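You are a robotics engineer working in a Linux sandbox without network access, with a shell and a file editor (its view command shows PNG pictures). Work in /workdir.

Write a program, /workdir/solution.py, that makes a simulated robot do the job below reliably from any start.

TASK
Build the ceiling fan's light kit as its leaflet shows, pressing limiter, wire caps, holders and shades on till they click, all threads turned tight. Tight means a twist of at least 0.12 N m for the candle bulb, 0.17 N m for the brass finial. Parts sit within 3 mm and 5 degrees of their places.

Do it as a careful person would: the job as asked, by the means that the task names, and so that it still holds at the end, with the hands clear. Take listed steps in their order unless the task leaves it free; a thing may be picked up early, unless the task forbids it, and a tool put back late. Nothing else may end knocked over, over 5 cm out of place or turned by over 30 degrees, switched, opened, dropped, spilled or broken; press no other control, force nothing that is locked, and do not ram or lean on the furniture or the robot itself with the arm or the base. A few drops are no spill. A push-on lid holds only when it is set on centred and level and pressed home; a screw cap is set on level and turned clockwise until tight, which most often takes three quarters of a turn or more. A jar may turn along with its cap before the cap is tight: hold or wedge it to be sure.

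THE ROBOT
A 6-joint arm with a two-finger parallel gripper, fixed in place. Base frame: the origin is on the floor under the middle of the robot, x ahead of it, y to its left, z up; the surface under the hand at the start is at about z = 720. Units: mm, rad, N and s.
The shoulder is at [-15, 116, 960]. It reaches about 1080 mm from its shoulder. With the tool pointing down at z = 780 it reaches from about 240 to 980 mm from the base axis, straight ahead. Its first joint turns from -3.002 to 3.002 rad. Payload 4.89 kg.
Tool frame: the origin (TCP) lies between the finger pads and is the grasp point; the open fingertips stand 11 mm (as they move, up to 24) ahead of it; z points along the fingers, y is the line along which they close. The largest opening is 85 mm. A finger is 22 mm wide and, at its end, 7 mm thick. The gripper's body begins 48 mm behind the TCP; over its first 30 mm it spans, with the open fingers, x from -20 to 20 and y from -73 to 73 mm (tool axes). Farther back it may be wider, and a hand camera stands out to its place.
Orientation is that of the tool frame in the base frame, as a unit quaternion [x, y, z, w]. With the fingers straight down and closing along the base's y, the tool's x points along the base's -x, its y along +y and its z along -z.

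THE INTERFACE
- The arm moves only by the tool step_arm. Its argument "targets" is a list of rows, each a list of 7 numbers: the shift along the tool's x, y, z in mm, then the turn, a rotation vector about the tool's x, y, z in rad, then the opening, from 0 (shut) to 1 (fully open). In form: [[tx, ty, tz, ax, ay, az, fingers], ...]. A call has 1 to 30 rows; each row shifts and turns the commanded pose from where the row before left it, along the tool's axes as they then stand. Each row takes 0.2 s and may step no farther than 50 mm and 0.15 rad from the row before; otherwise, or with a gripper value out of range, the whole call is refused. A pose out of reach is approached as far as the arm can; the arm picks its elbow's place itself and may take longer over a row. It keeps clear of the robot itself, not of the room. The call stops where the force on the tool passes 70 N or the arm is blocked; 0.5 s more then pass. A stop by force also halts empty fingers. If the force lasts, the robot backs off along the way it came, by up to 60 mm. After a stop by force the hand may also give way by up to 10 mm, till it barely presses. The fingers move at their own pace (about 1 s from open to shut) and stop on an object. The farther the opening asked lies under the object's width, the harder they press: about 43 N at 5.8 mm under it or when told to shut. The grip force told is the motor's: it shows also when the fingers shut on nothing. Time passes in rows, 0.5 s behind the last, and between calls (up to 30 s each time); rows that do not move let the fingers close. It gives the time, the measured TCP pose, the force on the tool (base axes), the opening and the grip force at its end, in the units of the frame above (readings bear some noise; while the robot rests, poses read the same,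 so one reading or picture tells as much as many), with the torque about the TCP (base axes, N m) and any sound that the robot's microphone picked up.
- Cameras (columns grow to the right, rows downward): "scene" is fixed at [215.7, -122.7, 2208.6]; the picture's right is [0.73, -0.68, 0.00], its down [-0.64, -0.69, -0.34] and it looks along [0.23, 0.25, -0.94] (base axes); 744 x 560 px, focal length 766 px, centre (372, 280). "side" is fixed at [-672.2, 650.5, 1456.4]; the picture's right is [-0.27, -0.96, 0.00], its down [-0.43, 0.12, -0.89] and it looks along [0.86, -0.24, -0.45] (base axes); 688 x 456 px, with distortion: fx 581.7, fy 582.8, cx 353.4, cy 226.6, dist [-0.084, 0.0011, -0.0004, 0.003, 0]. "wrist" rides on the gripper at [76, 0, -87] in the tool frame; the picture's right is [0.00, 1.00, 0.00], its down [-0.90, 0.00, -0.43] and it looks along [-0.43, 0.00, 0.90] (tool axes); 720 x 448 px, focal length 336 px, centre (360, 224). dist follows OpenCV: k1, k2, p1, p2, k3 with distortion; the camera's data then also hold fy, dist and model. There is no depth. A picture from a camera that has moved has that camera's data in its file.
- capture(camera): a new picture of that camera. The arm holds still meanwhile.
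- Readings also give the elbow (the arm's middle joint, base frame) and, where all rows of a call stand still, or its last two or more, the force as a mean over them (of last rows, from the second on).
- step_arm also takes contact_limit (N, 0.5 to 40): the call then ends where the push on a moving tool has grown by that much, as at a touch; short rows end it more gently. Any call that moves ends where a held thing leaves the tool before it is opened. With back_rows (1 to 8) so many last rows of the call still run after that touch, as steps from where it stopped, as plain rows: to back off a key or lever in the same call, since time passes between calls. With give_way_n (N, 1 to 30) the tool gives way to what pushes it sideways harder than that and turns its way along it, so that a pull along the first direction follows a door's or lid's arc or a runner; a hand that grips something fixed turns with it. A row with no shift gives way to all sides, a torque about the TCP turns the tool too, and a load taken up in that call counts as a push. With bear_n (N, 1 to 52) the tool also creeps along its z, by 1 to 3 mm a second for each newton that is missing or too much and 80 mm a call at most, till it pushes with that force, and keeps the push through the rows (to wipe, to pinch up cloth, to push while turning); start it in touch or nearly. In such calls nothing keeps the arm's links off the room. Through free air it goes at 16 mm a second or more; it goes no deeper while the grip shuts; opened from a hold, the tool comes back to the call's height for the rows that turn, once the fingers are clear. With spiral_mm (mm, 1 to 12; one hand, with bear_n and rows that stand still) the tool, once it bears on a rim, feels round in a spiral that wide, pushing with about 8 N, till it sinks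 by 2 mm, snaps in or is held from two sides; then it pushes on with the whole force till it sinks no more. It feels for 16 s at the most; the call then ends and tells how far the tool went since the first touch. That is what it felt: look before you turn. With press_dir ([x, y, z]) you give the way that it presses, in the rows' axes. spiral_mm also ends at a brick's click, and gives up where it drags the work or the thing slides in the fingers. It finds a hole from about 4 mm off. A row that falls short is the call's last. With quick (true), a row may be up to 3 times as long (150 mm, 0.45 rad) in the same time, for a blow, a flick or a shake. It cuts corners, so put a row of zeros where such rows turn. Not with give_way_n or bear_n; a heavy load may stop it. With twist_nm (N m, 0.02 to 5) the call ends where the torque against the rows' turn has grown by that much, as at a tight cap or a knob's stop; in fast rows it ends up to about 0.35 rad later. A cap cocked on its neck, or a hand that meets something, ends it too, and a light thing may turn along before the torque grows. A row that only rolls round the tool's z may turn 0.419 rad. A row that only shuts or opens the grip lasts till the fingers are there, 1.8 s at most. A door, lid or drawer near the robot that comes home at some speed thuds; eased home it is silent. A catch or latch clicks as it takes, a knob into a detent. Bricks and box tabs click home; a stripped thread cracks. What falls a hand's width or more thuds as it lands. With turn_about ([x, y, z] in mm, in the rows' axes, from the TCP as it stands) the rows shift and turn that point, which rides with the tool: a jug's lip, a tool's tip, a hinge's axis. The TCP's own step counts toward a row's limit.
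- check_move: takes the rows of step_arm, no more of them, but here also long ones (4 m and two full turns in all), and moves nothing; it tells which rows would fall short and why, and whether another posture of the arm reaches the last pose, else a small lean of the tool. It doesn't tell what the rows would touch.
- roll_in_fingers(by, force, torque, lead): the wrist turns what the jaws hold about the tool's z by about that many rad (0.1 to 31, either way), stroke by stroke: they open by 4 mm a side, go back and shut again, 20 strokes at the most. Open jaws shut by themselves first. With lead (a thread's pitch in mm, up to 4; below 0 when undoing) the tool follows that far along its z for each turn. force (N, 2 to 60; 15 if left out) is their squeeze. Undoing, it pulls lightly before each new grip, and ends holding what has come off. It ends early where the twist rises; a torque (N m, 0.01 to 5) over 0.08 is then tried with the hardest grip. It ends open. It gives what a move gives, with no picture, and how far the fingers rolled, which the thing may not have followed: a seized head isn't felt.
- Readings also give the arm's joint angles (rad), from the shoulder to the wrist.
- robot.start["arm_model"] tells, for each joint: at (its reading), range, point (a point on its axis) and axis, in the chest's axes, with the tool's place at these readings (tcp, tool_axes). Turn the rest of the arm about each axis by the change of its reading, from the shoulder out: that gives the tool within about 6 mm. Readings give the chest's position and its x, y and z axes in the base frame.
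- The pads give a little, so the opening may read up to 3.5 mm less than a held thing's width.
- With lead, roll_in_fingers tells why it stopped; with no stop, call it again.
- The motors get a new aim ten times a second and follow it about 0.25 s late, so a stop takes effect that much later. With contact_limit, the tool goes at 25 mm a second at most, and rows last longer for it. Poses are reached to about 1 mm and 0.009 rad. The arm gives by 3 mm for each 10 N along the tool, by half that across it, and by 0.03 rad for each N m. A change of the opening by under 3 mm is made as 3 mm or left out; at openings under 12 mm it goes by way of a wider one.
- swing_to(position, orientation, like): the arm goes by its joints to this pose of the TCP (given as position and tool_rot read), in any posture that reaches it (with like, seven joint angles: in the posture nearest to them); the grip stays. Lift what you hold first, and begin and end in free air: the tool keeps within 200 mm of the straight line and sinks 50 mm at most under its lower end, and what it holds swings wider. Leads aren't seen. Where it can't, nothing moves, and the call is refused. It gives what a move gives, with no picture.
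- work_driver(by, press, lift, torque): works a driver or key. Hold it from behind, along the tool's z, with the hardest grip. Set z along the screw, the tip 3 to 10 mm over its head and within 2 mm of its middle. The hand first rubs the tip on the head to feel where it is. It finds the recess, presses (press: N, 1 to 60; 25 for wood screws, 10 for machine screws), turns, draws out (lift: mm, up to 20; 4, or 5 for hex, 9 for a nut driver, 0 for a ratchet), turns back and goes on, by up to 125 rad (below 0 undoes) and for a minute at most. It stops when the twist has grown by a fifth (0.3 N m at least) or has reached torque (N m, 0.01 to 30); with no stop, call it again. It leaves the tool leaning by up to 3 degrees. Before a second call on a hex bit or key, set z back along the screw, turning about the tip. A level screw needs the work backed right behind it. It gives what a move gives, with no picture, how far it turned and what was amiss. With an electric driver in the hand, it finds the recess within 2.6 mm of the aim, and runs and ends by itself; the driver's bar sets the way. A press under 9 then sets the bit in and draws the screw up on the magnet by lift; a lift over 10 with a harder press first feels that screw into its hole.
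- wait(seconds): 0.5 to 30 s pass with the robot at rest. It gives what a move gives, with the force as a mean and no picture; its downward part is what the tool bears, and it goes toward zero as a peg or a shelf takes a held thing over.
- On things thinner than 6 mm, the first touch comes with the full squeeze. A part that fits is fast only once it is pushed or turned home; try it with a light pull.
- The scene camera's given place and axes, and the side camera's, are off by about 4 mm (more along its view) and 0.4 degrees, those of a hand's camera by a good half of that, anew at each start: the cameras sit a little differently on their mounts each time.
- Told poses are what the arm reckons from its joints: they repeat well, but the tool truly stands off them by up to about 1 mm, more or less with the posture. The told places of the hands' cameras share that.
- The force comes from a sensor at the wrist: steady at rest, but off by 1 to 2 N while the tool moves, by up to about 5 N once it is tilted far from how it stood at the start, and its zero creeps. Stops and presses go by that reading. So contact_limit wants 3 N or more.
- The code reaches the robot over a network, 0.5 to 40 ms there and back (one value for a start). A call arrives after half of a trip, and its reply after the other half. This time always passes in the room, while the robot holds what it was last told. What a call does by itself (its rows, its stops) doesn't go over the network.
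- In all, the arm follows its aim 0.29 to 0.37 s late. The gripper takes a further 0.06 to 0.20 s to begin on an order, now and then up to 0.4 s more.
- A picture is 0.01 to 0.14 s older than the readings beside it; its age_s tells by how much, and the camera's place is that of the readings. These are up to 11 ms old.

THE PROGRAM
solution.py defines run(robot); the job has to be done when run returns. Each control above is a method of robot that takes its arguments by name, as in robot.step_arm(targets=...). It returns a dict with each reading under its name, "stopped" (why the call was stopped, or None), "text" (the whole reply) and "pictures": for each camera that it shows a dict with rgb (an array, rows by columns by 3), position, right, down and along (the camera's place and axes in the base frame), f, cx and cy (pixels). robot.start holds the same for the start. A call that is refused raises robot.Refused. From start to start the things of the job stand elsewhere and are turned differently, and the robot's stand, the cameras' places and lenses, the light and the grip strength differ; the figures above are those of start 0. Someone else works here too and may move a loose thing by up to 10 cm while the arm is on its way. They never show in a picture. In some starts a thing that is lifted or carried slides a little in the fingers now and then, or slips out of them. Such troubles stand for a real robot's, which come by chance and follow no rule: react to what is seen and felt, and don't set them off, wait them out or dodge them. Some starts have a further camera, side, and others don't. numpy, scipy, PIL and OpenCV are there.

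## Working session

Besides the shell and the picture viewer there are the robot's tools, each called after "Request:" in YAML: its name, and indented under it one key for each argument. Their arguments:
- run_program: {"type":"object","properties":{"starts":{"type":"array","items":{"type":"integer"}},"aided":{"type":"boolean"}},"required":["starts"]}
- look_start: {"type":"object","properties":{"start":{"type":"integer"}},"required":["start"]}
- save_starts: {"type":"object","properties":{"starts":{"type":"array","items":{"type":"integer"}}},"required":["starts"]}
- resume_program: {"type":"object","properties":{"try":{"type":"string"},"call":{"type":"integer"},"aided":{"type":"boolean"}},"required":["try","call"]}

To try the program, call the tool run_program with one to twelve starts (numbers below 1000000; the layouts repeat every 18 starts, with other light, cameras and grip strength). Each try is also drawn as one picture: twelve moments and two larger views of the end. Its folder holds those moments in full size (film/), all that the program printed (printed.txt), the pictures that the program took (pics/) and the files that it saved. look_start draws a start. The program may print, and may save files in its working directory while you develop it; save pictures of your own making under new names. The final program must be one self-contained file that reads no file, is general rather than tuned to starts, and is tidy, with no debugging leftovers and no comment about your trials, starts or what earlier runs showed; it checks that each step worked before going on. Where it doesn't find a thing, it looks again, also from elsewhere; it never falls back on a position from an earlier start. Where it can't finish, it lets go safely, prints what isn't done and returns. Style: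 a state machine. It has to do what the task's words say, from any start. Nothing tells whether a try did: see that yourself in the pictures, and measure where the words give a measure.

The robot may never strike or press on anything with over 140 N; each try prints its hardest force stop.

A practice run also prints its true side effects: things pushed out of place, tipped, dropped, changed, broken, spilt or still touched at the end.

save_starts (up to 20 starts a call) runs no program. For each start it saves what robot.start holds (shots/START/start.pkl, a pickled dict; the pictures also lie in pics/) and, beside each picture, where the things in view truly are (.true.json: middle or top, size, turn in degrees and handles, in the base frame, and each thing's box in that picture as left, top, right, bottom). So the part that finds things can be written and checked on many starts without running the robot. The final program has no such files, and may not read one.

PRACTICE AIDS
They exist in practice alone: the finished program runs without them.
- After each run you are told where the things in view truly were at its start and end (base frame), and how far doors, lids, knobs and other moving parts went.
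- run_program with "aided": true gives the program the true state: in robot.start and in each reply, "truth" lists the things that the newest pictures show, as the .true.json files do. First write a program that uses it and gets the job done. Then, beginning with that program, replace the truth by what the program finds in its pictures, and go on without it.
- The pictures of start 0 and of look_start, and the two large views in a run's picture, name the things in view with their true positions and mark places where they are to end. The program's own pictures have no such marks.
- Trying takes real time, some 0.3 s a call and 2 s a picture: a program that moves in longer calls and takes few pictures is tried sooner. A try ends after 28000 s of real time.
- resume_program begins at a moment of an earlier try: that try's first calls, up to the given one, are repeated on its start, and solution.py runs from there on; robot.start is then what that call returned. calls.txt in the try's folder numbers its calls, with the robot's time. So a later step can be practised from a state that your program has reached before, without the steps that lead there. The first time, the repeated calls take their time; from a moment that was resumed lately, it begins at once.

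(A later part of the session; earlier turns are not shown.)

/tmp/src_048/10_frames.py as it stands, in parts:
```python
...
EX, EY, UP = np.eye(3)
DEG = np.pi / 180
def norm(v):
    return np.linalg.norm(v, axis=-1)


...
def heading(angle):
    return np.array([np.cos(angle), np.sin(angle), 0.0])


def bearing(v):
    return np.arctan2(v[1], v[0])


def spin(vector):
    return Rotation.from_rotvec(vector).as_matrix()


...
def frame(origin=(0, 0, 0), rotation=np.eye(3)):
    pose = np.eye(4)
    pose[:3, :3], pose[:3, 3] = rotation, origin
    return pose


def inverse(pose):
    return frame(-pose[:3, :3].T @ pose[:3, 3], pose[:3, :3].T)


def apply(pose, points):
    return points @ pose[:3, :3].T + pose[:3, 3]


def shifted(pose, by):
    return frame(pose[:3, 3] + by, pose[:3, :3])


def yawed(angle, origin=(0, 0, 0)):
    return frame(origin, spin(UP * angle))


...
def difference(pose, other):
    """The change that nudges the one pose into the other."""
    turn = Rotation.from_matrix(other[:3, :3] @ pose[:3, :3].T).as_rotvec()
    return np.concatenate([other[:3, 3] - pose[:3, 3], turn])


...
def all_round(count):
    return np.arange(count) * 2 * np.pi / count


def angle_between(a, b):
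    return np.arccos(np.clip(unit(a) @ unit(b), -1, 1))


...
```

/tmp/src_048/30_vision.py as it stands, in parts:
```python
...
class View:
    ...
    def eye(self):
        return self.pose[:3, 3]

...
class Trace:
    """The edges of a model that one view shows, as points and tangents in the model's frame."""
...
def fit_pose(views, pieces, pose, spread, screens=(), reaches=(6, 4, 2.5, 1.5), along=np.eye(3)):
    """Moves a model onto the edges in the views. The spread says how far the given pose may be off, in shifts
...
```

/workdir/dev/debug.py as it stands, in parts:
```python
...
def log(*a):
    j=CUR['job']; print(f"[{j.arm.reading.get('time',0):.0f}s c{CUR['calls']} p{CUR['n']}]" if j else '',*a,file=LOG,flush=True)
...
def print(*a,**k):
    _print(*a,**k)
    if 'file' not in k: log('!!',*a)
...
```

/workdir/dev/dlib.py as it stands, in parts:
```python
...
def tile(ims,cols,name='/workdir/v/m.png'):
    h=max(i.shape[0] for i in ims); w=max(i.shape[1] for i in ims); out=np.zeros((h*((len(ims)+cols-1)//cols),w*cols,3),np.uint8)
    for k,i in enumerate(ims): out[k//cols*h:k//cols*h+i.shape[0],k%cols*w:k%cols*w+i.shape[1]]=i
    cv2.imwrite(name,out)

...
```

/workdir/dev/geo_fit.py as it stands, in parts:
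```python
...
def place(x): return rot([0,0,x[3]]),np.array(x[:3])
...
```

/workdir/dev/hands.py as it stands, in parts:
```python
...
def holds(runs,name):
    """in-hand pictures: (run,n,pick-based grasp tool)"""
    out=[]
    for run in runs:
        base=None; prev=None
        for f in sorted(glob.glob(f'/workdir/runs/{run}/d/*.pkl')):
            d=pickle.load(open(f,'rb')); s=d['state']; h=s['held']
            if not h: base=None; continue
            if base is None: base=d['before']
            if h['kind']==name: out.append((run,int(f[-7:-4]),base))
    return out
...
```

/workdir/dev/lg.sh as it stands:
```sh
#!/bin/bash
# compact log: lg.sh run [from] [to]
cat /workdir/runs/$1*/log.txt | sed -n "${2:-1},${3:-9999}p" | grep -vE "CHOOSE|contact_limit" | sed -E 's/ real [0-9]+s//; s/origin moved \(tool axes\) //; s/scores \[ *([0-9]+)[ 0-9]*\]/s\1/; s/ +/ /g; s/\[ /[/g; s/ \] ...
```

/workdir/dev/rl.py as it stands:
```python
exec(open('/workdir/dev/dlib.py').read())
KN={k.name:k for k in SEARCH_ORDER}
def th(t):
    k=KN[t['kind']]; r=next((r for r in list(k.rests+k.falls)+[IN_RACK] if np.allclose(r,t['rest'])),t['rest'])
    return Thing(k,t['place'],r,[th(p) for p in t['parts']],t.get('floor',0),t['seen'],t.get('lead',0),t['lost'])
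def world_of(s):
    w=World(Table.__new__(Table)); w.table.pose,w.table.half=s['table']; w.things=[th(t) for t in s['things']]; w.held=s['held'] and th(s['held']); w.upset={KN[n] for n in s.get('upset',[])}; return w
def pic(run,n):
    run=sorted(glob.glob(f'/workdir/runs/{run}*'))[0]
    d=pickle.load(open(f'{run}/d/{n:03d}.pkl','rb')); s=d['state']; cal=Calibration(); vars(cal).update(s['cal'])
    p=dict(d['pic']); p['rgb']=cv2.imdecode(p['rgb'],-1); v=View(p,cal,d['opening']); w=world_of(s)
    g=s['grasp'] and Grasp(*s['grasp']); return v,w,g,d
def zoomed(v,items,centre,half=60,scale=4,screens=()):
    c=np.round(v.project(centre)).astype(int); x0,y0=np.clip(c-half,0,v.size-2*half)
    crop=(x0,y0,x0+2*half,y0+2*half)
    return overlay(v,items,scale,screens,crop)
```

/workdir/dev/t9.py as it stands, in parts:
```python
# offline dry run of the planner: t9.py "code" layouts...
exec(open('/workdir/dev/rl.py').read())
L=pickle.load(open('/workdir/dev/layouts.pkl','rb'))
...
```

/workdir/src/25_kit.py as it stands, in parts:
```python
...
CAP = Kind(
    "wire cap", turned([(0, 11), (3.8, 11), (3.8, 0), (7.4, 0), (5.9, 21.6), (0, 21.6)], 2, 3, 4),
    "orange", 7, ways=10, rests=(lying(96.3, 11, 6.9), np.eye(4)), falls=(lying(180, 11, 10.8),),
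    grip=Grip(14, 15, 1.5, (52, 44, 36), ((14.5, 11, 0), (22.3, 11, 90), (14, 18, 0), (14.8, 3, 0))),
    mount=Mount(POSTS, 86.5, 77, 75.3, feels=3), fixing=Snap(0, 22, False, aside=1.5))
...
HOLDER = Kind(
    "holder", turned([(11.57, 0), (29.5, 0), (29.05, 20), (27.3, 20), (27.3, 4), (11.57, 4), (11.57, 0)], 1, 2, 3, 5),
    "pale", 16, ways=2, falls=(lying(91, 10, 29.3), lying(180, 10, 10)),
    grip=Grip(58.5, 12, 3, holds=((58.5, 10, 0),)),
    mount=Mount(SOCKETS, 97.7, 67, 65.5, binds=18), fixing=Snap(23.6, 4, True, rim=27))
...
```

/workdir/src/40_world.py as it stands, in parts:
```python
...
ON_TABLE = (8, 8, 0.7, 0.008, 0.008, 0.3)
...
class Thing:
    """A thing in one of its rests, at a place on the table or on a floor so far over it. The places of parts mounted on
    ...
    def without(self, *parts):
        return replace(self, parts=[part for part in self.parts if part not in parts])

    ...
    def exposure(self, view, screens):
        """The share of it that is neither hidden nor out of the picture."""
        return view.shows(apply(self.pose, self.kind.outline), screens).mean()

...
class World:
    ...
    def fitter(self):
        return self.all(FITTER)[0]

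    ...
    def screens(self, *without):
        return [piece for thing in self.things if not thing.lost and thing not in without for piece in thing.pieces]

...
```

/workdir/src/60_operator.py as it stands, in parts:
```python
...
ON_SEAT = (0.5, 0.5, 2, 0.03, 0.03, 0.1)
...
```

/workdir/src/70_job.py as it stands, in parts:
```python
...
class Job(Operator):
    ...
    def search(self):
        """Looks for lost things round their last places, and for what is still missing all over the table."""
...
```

View /workdir/v/m.png

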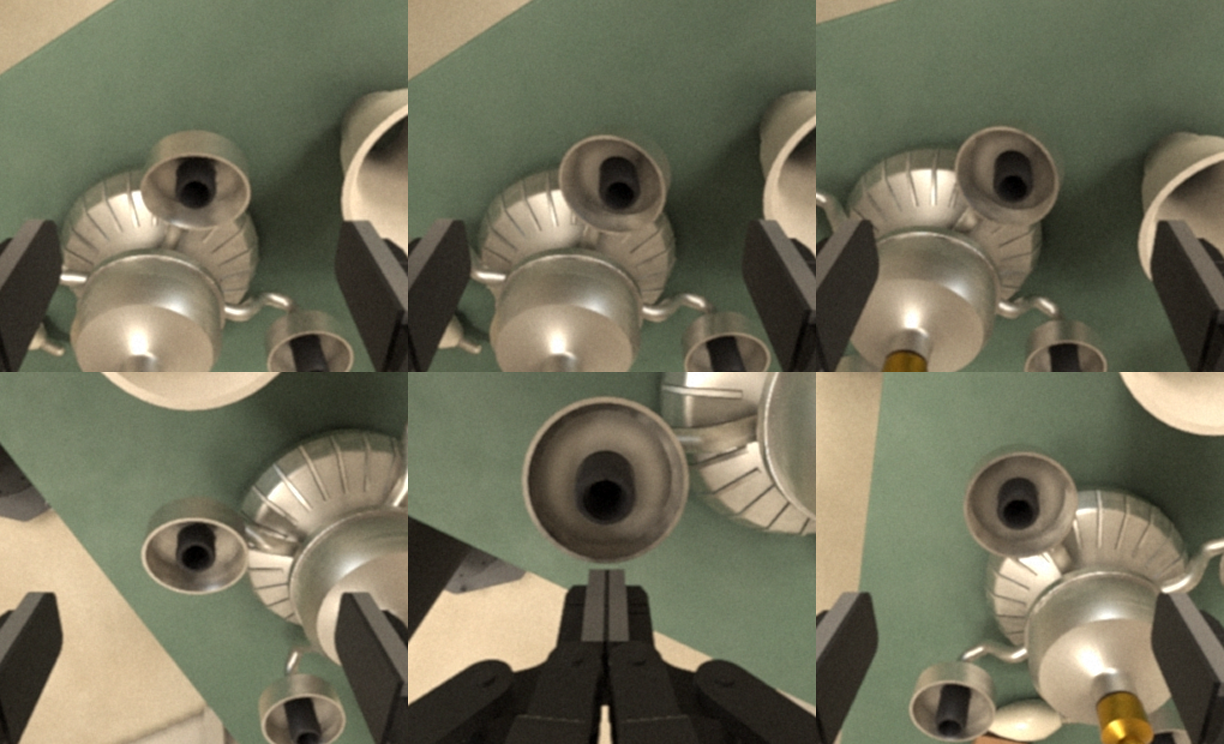

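```bash
cd /workdir && W=150 dev/lg.sh 052_start41 | head -32; cat src/30_vision.py; python3 - <<'E'
import re,glob,numpy as np
for f in sorted(glob.glob('runs/04[5689]_*/log.txt')):
    t=open(f).read(); s=np.array([float(x) for x in re.findall(r'saw fitter .*score ([\d.]+)',t)])
    o=np.array([float(x) for x in re.findall(r'saw (?!fitter)\w.*score ([\d.]+)',t)])
    print(f[5:16],'fitter min %.2f p10 %.2f med %.2f'%(s.min(),np.percentile(s,10),np.median(s)),' parts min %.2f med %.2f'%(o.min(),np.median(o)),'levels',t.count('LEVEL'))
E
```

```text
c668 p0 SEARCH shade
c681 p3 plan shade [332.9 380.5 757.] handy tilt 73 w 49 lean 0
c681 p3 FETCH shade
c684 p4 saw shade [-0.1 -1.3 1.1 -0.6 0 0.1] score 0.83 n156 
c688 p5 saw shade [-0.1 1.3 0. 0.4 0. 0.1] score 0.56 n254 
c691 p5 feel short -0.5 F [0.6, 0.8, -0.6]
c694 p5 CARRY shade
c694 p5 PARK shade
c696 p5 in hand: [-1. -0.2 2. 0.5 0.6 -1.] still 0.59 slid 0.60 200 
c699 p6 feel short -0.1 F [0.3, 0.7, -2.1]
c702 p6 plan shade [351.2 370.1 758.3] handy tilt 73 w 6 lean 57
c702 p6 FETCH shade
c705 p7 saw shade [14.2 -6.8 0. 1.1 -0.6 -8.] score 0.20 n254 
c705 p7 plan shade [364.9 362.5 758.4] handy tilt 73 w 6 lean 49
c705 p7 FETCH shade
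c707 p8 saw shade [-0.2 -0.6 -0.4 -1.2 0.7 0.7] score 0.81 n277 
c711 p9 saw shade [0.2 -0.2 0. 0 0. 0.] score 0.70 n388 
c714 p9 feel short -0.1 F [1.2, 1.4, -1.4]
c717 p9 CARRY shade
c717 p9 PARK shade
c720 p9 in hand: [0. 0. 0. 0. 0. 0.] still 0.28 slid 0.75 364 SLID 
c724 p10 feel short 3.9 F [0.9, -0.2, -1.4]
c727 p10 plan shade [351.2 370.1 768.3] seat tilt 0 w 6 lean 24
c727 p10 FETCH shade
c729 p11 saw shade [5. -0.2 -0.2 0.1 -0.3 2.] score 0.74 n279 
c733 p12 saw shade [-0.2 -0.1 -0.2 -0.1 0.1 3.2] score 0.78 n388 
c736 p12 feel short 0.9 F [1.1, 0.5, -1.4]
c739 p12 CARRY shade
c744 p12 in hand: [-0.1 -0.6 -1.5 -0.1 -0.1 -0.1] still 0.45 slid 0.72 365 
c744 p13 saw fitter [-1.1 -2.2 0.4 -0.5 0.7 0] score 0.66 n389 
c746 p13 INSERT shade
c747 p13 in hand: [-0.2 -0.1 0. 0.1 -0.1 0.] still 0.45 slid 0.72 366 


# ---------------------------------------------------------------------------------------------- vision

def camera_pose(picture):
    return frame(picture["position"], axes(picture["along"], np.array(picture["right"], float)))


class Calibration:
    """How the wrist camera sits on the tool: as the robot tells it, and the correction found in the pictures."""

    def __init__(self):
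        self.told_mounts = []
        self.correction = np.eye(4)
        self.zoom = 1.0
        self.table_tint = np.zeros(2, np.float32)

    def note(self, tool, picture):
        self.told_mounts.append(inverse(tool) @ camera_pose(picture))

    @property
    def told_mount(self):
        mean = np.mean(self.told_mounts, 0)
        return frame(mean[:3, 3], axes(mean[:3, 2], mean[:3, 0]))

    @property
    def mount(self):
        return self.told_mount @ self.correction


class View:
    """A picture with the place it was taken from, and the pieces of the hand that are in its way."""

    SLOPE_UNIT = np.float32(1 / 8000)

    def __init__(self, picture, calibration=None, opening=None):
        self.rgb = np.ascontiguousarray(picture["rgb"])
        self.focal, self.centre = picture["f"], np.array([picture["cx"], picture["cy"]]) - 0.5
        if np.any(picture.get("dist", 0)):
            lens = np.array([[self.focal, 0, self.centre[0]], [0, picture["fy"], self.centre[1]], [0, 0, 1]])
            plain = np.array([[self.focal, 0, self.centre[0]], [0, self.focal, self.centre[1]], [0, 0, 1]])
            self.rgb = cv2.undistort(self.rgb, lens, np.array(picture["dist"], float), None, plain)
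        self.size = np.array(self.rgb.shape[1::-1])
        self.told, self.calibration = camera_pose(picture), calibration or Calibration()
        self.hand = [] if opening is None else placed(finger_model(opening), self.tool)
        smooth = self.smooth()
        level = (cv2.blur(smooth.mean(2), (5, 5))[..., None] + 25) * self.SLOPE_UNIT
        self.slopes = [np.round(cv2.Scharr(smooth, -1, dx, 1 - dx, scale=1 / 32) / level).astype(np.int16) for dx in (1, 0)]

    def smooth(self, blur=0.7):
        return cv2.GaussianBlur(self.rgb.astype(np.float32), (0, 0), blur)

    @property
    def pose(self):
        return self.told @ self.calibration.correction

    @property
    def eye(self):
        return self.pose[:3, 3]

    @property
    def f(self):
        return self.focal * self.calibration.zoom

    @property
    def tool(self):
        return self.told @ inverse(self.calibration.told_mount)

    def project(self, points):
        local = apply(inverse(self.pose), points)
        return self.centre + self.f * local[..., :2] / np.maximum(local[..., 2:], 1)

    def rays(self, pixels):
        flat = (np.asarray(pixels, float) - self.centre) / self.f
        return np.concatenate([flat, np.ones_like(flat[..., :1])], -1) @ self.pose[:3, :3].T

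    def on_level(self, pixels, z):
        rays = self.rays(pixels)
        return self.eye + rays * (z - self.eye[2]) / np.minimum(rays[..., 2:], -1e-3)

    def shows(self, points, screens=()):
        """Whether each point lies in the picture and in front of the hand and of these pieces."""
        pixels, rays = self.project(points), points - self.eye
        seen = ((pixels > 3) & (pixels < self.size - 4)).all(1)
        if seen.any():
            shares = first_hits(self.hand + list(screens), self.eye, rays[seen])
            seen[seen] = (1 - shares) * norm(rays[seen]) < 3
        return seen

    def sample(self, image, pixels):
        pixels = np.asarray(pixels, np.float32)
        return cv2.remap(image, pixels[..., 0], pixels[..., 1], cv2.INTER_LINEAR, borderMode=cv2.BORDER_REPLICATE)


class Trace:
    """The edges of a model that one view shows, as points and tangents in the model's frame."""

    def __init__(self, view, pieces, pose, screens=(), spacing=3.5):
        self.view = view
        points, tangents = [], []
        for piece in pieces:
            if piece.traced:
                eye = apply(inverse(pose @ piece.pose), view.eye)
                on_piece, along = piece.shape.edges(eye, spacing * norm(eye - piece.shape.centre) / view.f)
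                points.append(apply(piece.pose, on_piece))
                tangents.append(along @ piece.pose[:3, :3].T)
        points, tangents = np.concatenate(points), np.concatenate(tangents)
        seen = view.shows(apply(pose, points), placed(pieces, pose) + list(screens))
        self.points, self.tangents = points[seen], tangents[seen]

    def __len__(self):
        return len(self.points)

    def drawn(self, pose):
        """The pixels of the points and the normals of the edges there."""
        pixels = self.view.project(apply(pose, self.points))
        along = unit(self.view.project(apply(pose, self.points + 0.1 * self.tangents)) - pixels)
        return pixels, along[:, ::-1] * (-1, 1)

    def strengths(self, pixels, normals):
        """How clearly the picture has an edge with this normal, for some pixels to each point."""
        dx, dy = (self.view.sample(slope, pixels) * View.SLOPE_UNIT for slope in self.view.slopes)
        nx, ny = normals[:, None, None, 0], normals[:, None, None, 1]
        return norm(dx * nx + dy * ny) - 1.2 * norm(dy * nx - dx * ny)

    def match(self, pose, reach):
        """For each point: the offset along its normal to the likeliest edge, and the trust in that edge (0 to 1)."""
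        pixels, normals = self.drawn(pose)
        steps = np.arange(-reach - 0.5, reach + 0.6, 0.5)
        across = pixels[:, None] + steps[:, None] * normals[:, None]
        aside = normals[:, None, ::-1] * (1, -1)
        profile = sum(self.strengths(across + k * aside, normals) for k in (-1, 0, 1)) / 3
        before, here, after = profile[:, :-2], profile[:, 1:-1], profile[:, 2:]
        trust = np.where((here >= before) & (here > after) & (here > 0), here ** 2 / (here ** 2 + 0.025 ** 2), 0)
        offsets = steps[1:-1] + 0.25 * (before - after) / np.minimum(before - 2 * here + after, -1e-6)
        best = np.arange(len(pixels)), (trust / (1 + (offsets / (0.6 * reach)) ** 2)).argmax(1)
        return np.clip(offsets[best], -reach, reach), trust[best]

    def gradients(self, pose):
        """The points in the base frame, and how their offsets along the normals change as they move."""
        points, camera = apply(pose, self.points), self.view.pose
        local, normals = apply(inverse(camera), points), self.drawn(pose)[1]
        slope = np.column_stack([normals, -(normals * local[:, :2]).sum(1) / local[:, 2]]) * self.view.f / local[:, 2:]
        return points, slope @ camera[:3, :3].T

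    def support(self, pose):
        """How many of the points lie on an edge of the picture."""
        offsets, trust = self.match(pose, 2.0)
        return (trust * np.exp(-(offsets / 0.9) ** 2)).sum()


def robust_weights(offsets, trust, reach):
    return trust / (1 + (offsets / (0.25 * reach)) ** 2)


@dataclass(eq=False)
class Fit:
    """A measured pose, the share of its edge points that the pictures bear out, and how many points there were."""
    pose: np.ndarray
    score: float
    count: int


def score_of(fit):
    return fit.score


def fit_pose(views, pieces, pose, spread, screens=(), reaches=(6, 4, 2.5, 1.5), along=np.eye(3)):
    """Moves a model onto the edges in the views. The spread says how far the given pose may be off, in shifts
    and turns along the given axes."""
    basis = np.kron(np.eye(2), along)
    stiffness, guess, traces = basis @ np.diag(1 / np.square(spread)) @ basis.T, pose, []
    for stage, reach in enumerate(reaches):
        if stage in (0, len(reaches) - 2):
            traces = [trace for trace in (Trace(view, pieces, pose, screens) for view in views) if len(trace) > 3]
        if not traces:
            return Fit(pose, 0.0, 0)
        offsets, trust = np.concatenate([trace.match(pose, reach) for trace in traces], 1)
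        points, slopes = np.concatenate([trace.gradients(pose) for trace in traces], 1)
        rows = np.hstack([slopes, np.cross(points - pose[:3, 3], slopes)])
        pull, change = stiffness @ difference(pose, guess), np.zeros(6)
        for repeat in range(4):
            weights = robust_weights(offsets - rows @ change, trust, reach * (2 if repeat == 0 else 1))
            change = np.linalg.solve(rows.T * weights @ rows + stiffness, rows.T * weights @ offsets + pull)
        pose = nudged(pose, change)
    count = sum(map(len, traces))
    return Fit(pose, sum(trace.support(pose) for trace in traces) / count, count)


def calibrate(views, pieces, pose):
    """Finds the pose of a model together with the correction of the camera, from views all round it."""
    calibration = views[0].calibration
    stiffness = np.diag(1 / np.square([20, 20, 20, 0.003, 0.003, 0.2] + [5, 5, 8, 0.01, 0.01, 0.01] + [0.004]))
    for reach in (9, 7, 5, 4, 3, 2, 2, 1.5, 1.5):
        rows, matches = [], []
        for trace in filter(len, (Trace(view, pieces, pose) for view in views)):
            points, slopes = trace.gradients(pose)
            camera, (pixels, normals) = trace.view.pose, trace.drawn(pose)
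            rows.append(np.column_stack([
                slopes, np.cross(points - pose[:3, 3], slopes),
                -slopes @ camera[:3, :3], -np.cross(points - camera[:3, 3], slopes) @ camera[:3, :3],
                (normals * (pixels - trace.view.centre)).sum(1)]))
            matches.append(trace.match(pose, reach))
        rows, (offsets, trust) = np.concatenate(rows), np.concatenate(matches, 1)
        level = np.concatenate([np.zeros(3), np.cross(pose[:3, 2], UP)])
        pull = stiffness @ np.concatenate([level, difference(calibration.correction, np.eye(4)), [1 - calibration.zoom]])
        change = np.zeros(13)
        for repeat in range(4):
            weights = 0.1 * robust_weights(offsets - rows @ change, trust, reach * (2 if repeat == 0 else 1))
            change = np.linalg.solve(rows.T * weights @ rows + stiffness, rows.T * weights @ offsets + pull)
        pose = nudged(pose, change[:6])
        calibration.correction = calibration.correction @ frame(change[6:9], spin(change[9:12]))
        calibration.zoom *= 1 + change[12]
    return pose
045_start14 fitter min 0.40 p10 0.50 med 0.59  parts min 0.53 med 0.75 levels 0
045_start16 fitter min 0.40 p10 0.45 med 0.52  parts min 0.46 med 0.64 levels 0
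045_start20 fitter min 0.26 p10 0.53 med 0.59  parts min 0.05 med 0.67 levels 0
045_start21 fitter min 0.46 p10 0.52 med 0.60  parts min 0.02 med 0.72 levels 0
045_start22 fitter min 0.40 p10 0.56 med 0.65  parts min 0.07 med 0.72 levels 0
045_start24 fitter min 0.49 p10 0.53 med 0.64  parts min 0.04 med 0.74 levels 0
045_start25 fitter min 0.33 p10 0.48 med 0.55  parts min 0.23 med 0.63 levels 0
045_start26 fitter min 0.54 p10 0.56 med 0.66  parts min 0.31 med 0.76 levels 0
046_start27 fitter min 0.45 p10 0.51 med 0.58  parts min 0.23 med 0.69 levels 0
046_start28 fitter min 0.38 p10 0.47 med 0.57  parts min 0.54 med 0.65 levels 0
046_start29 fitter min 0.48 p10 0.54 med 0.62  parts min 0.05 med 0.71 levels 0
046_start30 fitter min 0.37 p10 0.44 med 0.52  parts min 0.41 med 0.66 levels 0
046_start31 fitter min 0.46 p10 0.50 med 0.60  parts min 0.56 med 0.77 levels 0
046_start32 fitter min 0.53 p10 0.57 med 0.67  parts min 0.55 med 0.76 levels 0
046_start33 fitter min 0.40 p10 0.48 med 0.54  parts min 0.48 med 0.68 levels 0
046_start35 fitter min 0.48 p10 0.51 med 0.62  parts min 0.59 med 0.70 levels 0
048_start28 fitter min 0.41 p10 0.46 med 0.56  parts min 0.52 med 0.69 levels 0
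048_start31 fitter min 0.47 p10 0.52 med 0.62  parts min 0.31 med 0.73 levels 0
048_start34 fitter min 0.49 p10 0.53 med 0.61  parts min 0.56 med 0.74 levels 0
048_start35 fitter min 0.49 p10 0.56 med 0.65  parts min 0.57 med 0.74 levels 0
048_start36 fitter min 0.42 p10 0.47 med 0.56  parts min 0.49 med 0.67 levels 0
048_start37 fitter min 0.53 p10 0.62 med 0.67  parts min 0.61 med 0.73 levels 0
048_start38 fitter min 0.39 p10 0.44 med 0.52  parts min 0.07 med 0.63 levels 0
048_start43 fitter min 0.47 p10 0.57 med 0.65  parts min 0.30 med 0.74 levels 0
049_start39 fitter min 0.45 p10 0.53 med 0.63  parts min 0.07 med 0.72 levels 0
049_start40 fitter min 0.49 p10 0.54 med 0.64  parts min 0.32 med 0.73 levels 0
049_start41 fitter min 0.51 p10 0.55 med 0.64  parts min 0.55 med 0.74 levels 0
049_start42 fitter min 0.48 p10 0.52 med 0.60  parts min 0.52 med 0.69 levels 0
049_start44 fitter min 0.51 p10 0.55 med 0.65  parts min 0.64 med 0.76 levels 0
049_start45 fitter min 0.46 p10 0.54 med 0.63  parts min 0.56 med 0.76 levels 0
049_start46 fitter min 0.52 p10 0.54 med 0.65  parts min 0.17 med 0.61 levels 0
049_start47 fitter min 0.33 p10 0.39 med 0.43  parts min 0.30 med 0.59 levels 13
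```

```bash
cd /workdir && cat > dev/t56.py <<'E'
exec(open('/workdir/dev/rl.py').read())
src=open('/workdir/src/30_vision.py').read()
TAU=[0.025]
import re
code=re.search(r'    def match\(self.*?return np.clip\(offsets\[best\].*?\n',src,re.S).group(0).replace('0.025','TAU[0]')
exec('class T2:\n'+code); Trace.match=T2.match
for run in sys.argv[1:]:
    files=sorted(glob.glob(f'/workdir/runs/{run}/d/*.pkl')); out=[]
    ns=[n for n in range(20,len(files),9)]
    P=[pic(run,n) for n in ns]; P=[(v,w) for v,w,g,d in P if not w.held and w.fitter.exposure(v,[])>0.7][:6]
    for tau in (0.025,0.018,0.013):
        TAU[0]=tau; tr=[];fa=[];fs=[]; rng=np.random.default_rng(0)
        for v,w in P:
            F=w.fitter; tr.append(fit_pose([v],F.model,F.place,ON_TABLE,w.screens(F)).score)
            for k in range(3): fa.append(fit_pose([v],F.model,shifted(F.place,heading(rng.uniform(0,7))*25),ON_TABLE,w.screens(F)).score)
            for k in range(12):
                t=Thing(CAP,yawed(rng.uniform(0,7),F.place[:3,3]+heading(rng.uniform(0,7))*rng.uniform(0,200)),CAP.rests[0]); f=fit_pose([v],t.model,t.place,ON_TABLE)
                if f.count>12: fs.append(f.score)
        out.append(f'tau {tau}: true {np.mean(tr):.2f} false fitter {np.mean(fa):.2f}/{np.max(fa):.2f} cap {np.median(fs):.2f}/{np.percentile(fs,90):.2f}')
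    v=P[0][0]; print(run,'noise %.4f'%(np.median(norm(v.slopes[0]*1.0))/8000),' | '.join(out),flush=True)
E
python3 dev/t56.py 049_start47 048_start38 045_start16 046_start30 049_start41 048_start37
```

```text
049_start47 noise 0.0099 tau 0.025: true 0.33 false fitter 0.09/0.12 cap 0.10/0.30 | tau 0.018: true 0.35 false fitter 0.10/0.14 cap 0.13/0.29 | tau 0.013: true 0.37 false fitter 0.12/0.16 cap 0.13/0.30
048_start38 noise 0.0141 tau 0.025: true 0.52 false fitter 0.09/0.13 cap 0.12/0.26 | tau 0.018: true 0.53 false fitter 0.11/0.14 cap 0.15/0.27 | tau 0.013: true 0.54 false fitter 0.12/0.16 cap 0.17/0.29
045_start16 noise 0.0089 tau 0.025: true 0.53 false fitter 0.07/0.09 cap 0.10/0.19 | tau 0.018: true 0.54 false fitter 0.08/0.11 cap 0.12/0.26 | tau 0.013: true 0.55 false fitter 0.10/0.12 cap 0.14/0.25
046_start30 noise 0.0053 tau 0.025: true 0.52 false fitter 0.06/0.08 cap 0.07/0.30 | tau 0.018: true 0.53 false fitter 0.07/0.09 cap 0.07/0.33 | tau 0.013: true 0.54 false fitter 0.08/0.09 cap 0.10/0.34
049_start41 noise 0.0073 tau 0.025: true 0.66 false fitter 0.09/0.14 cap 0.13/0.28 | tau 0.018: true 0.67 false fitter 0.10/0.15 cap 0.15/0.28 | tau 0.013: true 0.68 false fitter 0.11/0.17 cap 0.16/0.30
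048_start37 noise 0.0098 tau 0.025: true 0.70 false fitter 0.10/0.12 cap 0.17/0.29 | tau 0.018: true 0.71 false fitter 0.11/0.13 cap 0.17/0.34 | tau 0.013: true 0.72 false fitter 0.12/0.13 cap 0.20/0.32
```

```bash
cd /workdir && cat > /tmp/t.py <<'E'
exec(open('/workdir/dev/rl.py').read())
np.set_printoptions(precision=3,suppress=True)
ims=[]
for run,n in (('049_start47',119),('049_start47',130),('049_start47',15),('049_start41',70)):
    v,w,g,d=pic(run,n); F=w.fitter if w.things else None
    f=fit_pose([v],F.model,F.place,ON_TABLE,w.screens(F)); print(run,n,f.score,f.count,difference(np.eye(4),v.calibration.correction),v.calibration.zoom,w.table.height)
    ims.append(cv2.resize(zoomed(v,[(F.model,f.pose)],F.middle,150,3),(700,700)))
tile(ims,2)
E
python3 /tmp/t.py
```

```text
049_start47 119 0.33246202160603566 641 [ 2.164  1.278 -3.384  0.005  0.002 -0.002] 1.0006939274896467 721.2234568610469
049_start47 130 0.4248346210924687 1086 [ 2.164  1.278 -3.384  0.005  0.002 -0.002] 1.0006939274896467 721.2234568610469
049_start47 15 0.3963403860498085 842 [0. 0. 0. 0. 0. 0.] 1.0 720.0
049_start41 70 0.5226342315403077 726 [ 3.753 -0.65   4.845  0.002  0.001 -0.   ] 1.0004949246639083 720.3483067058188
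```

View /workdir/v/m.png

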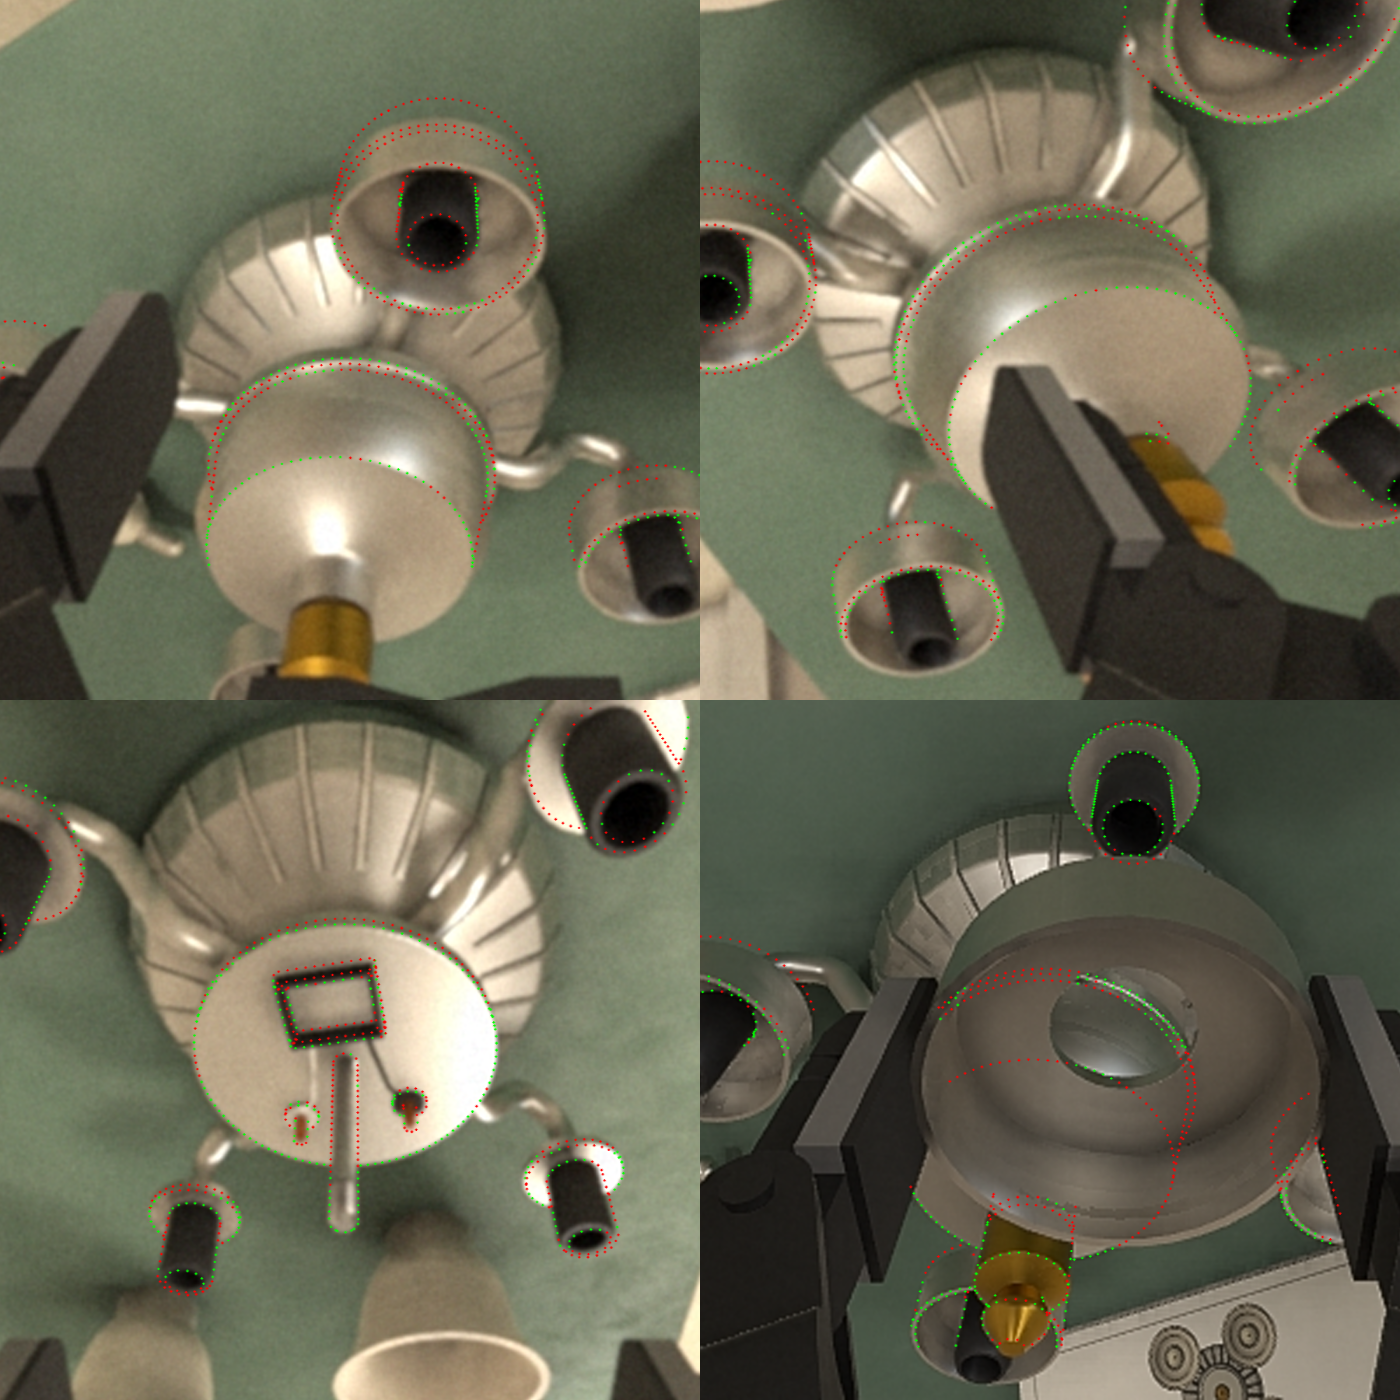

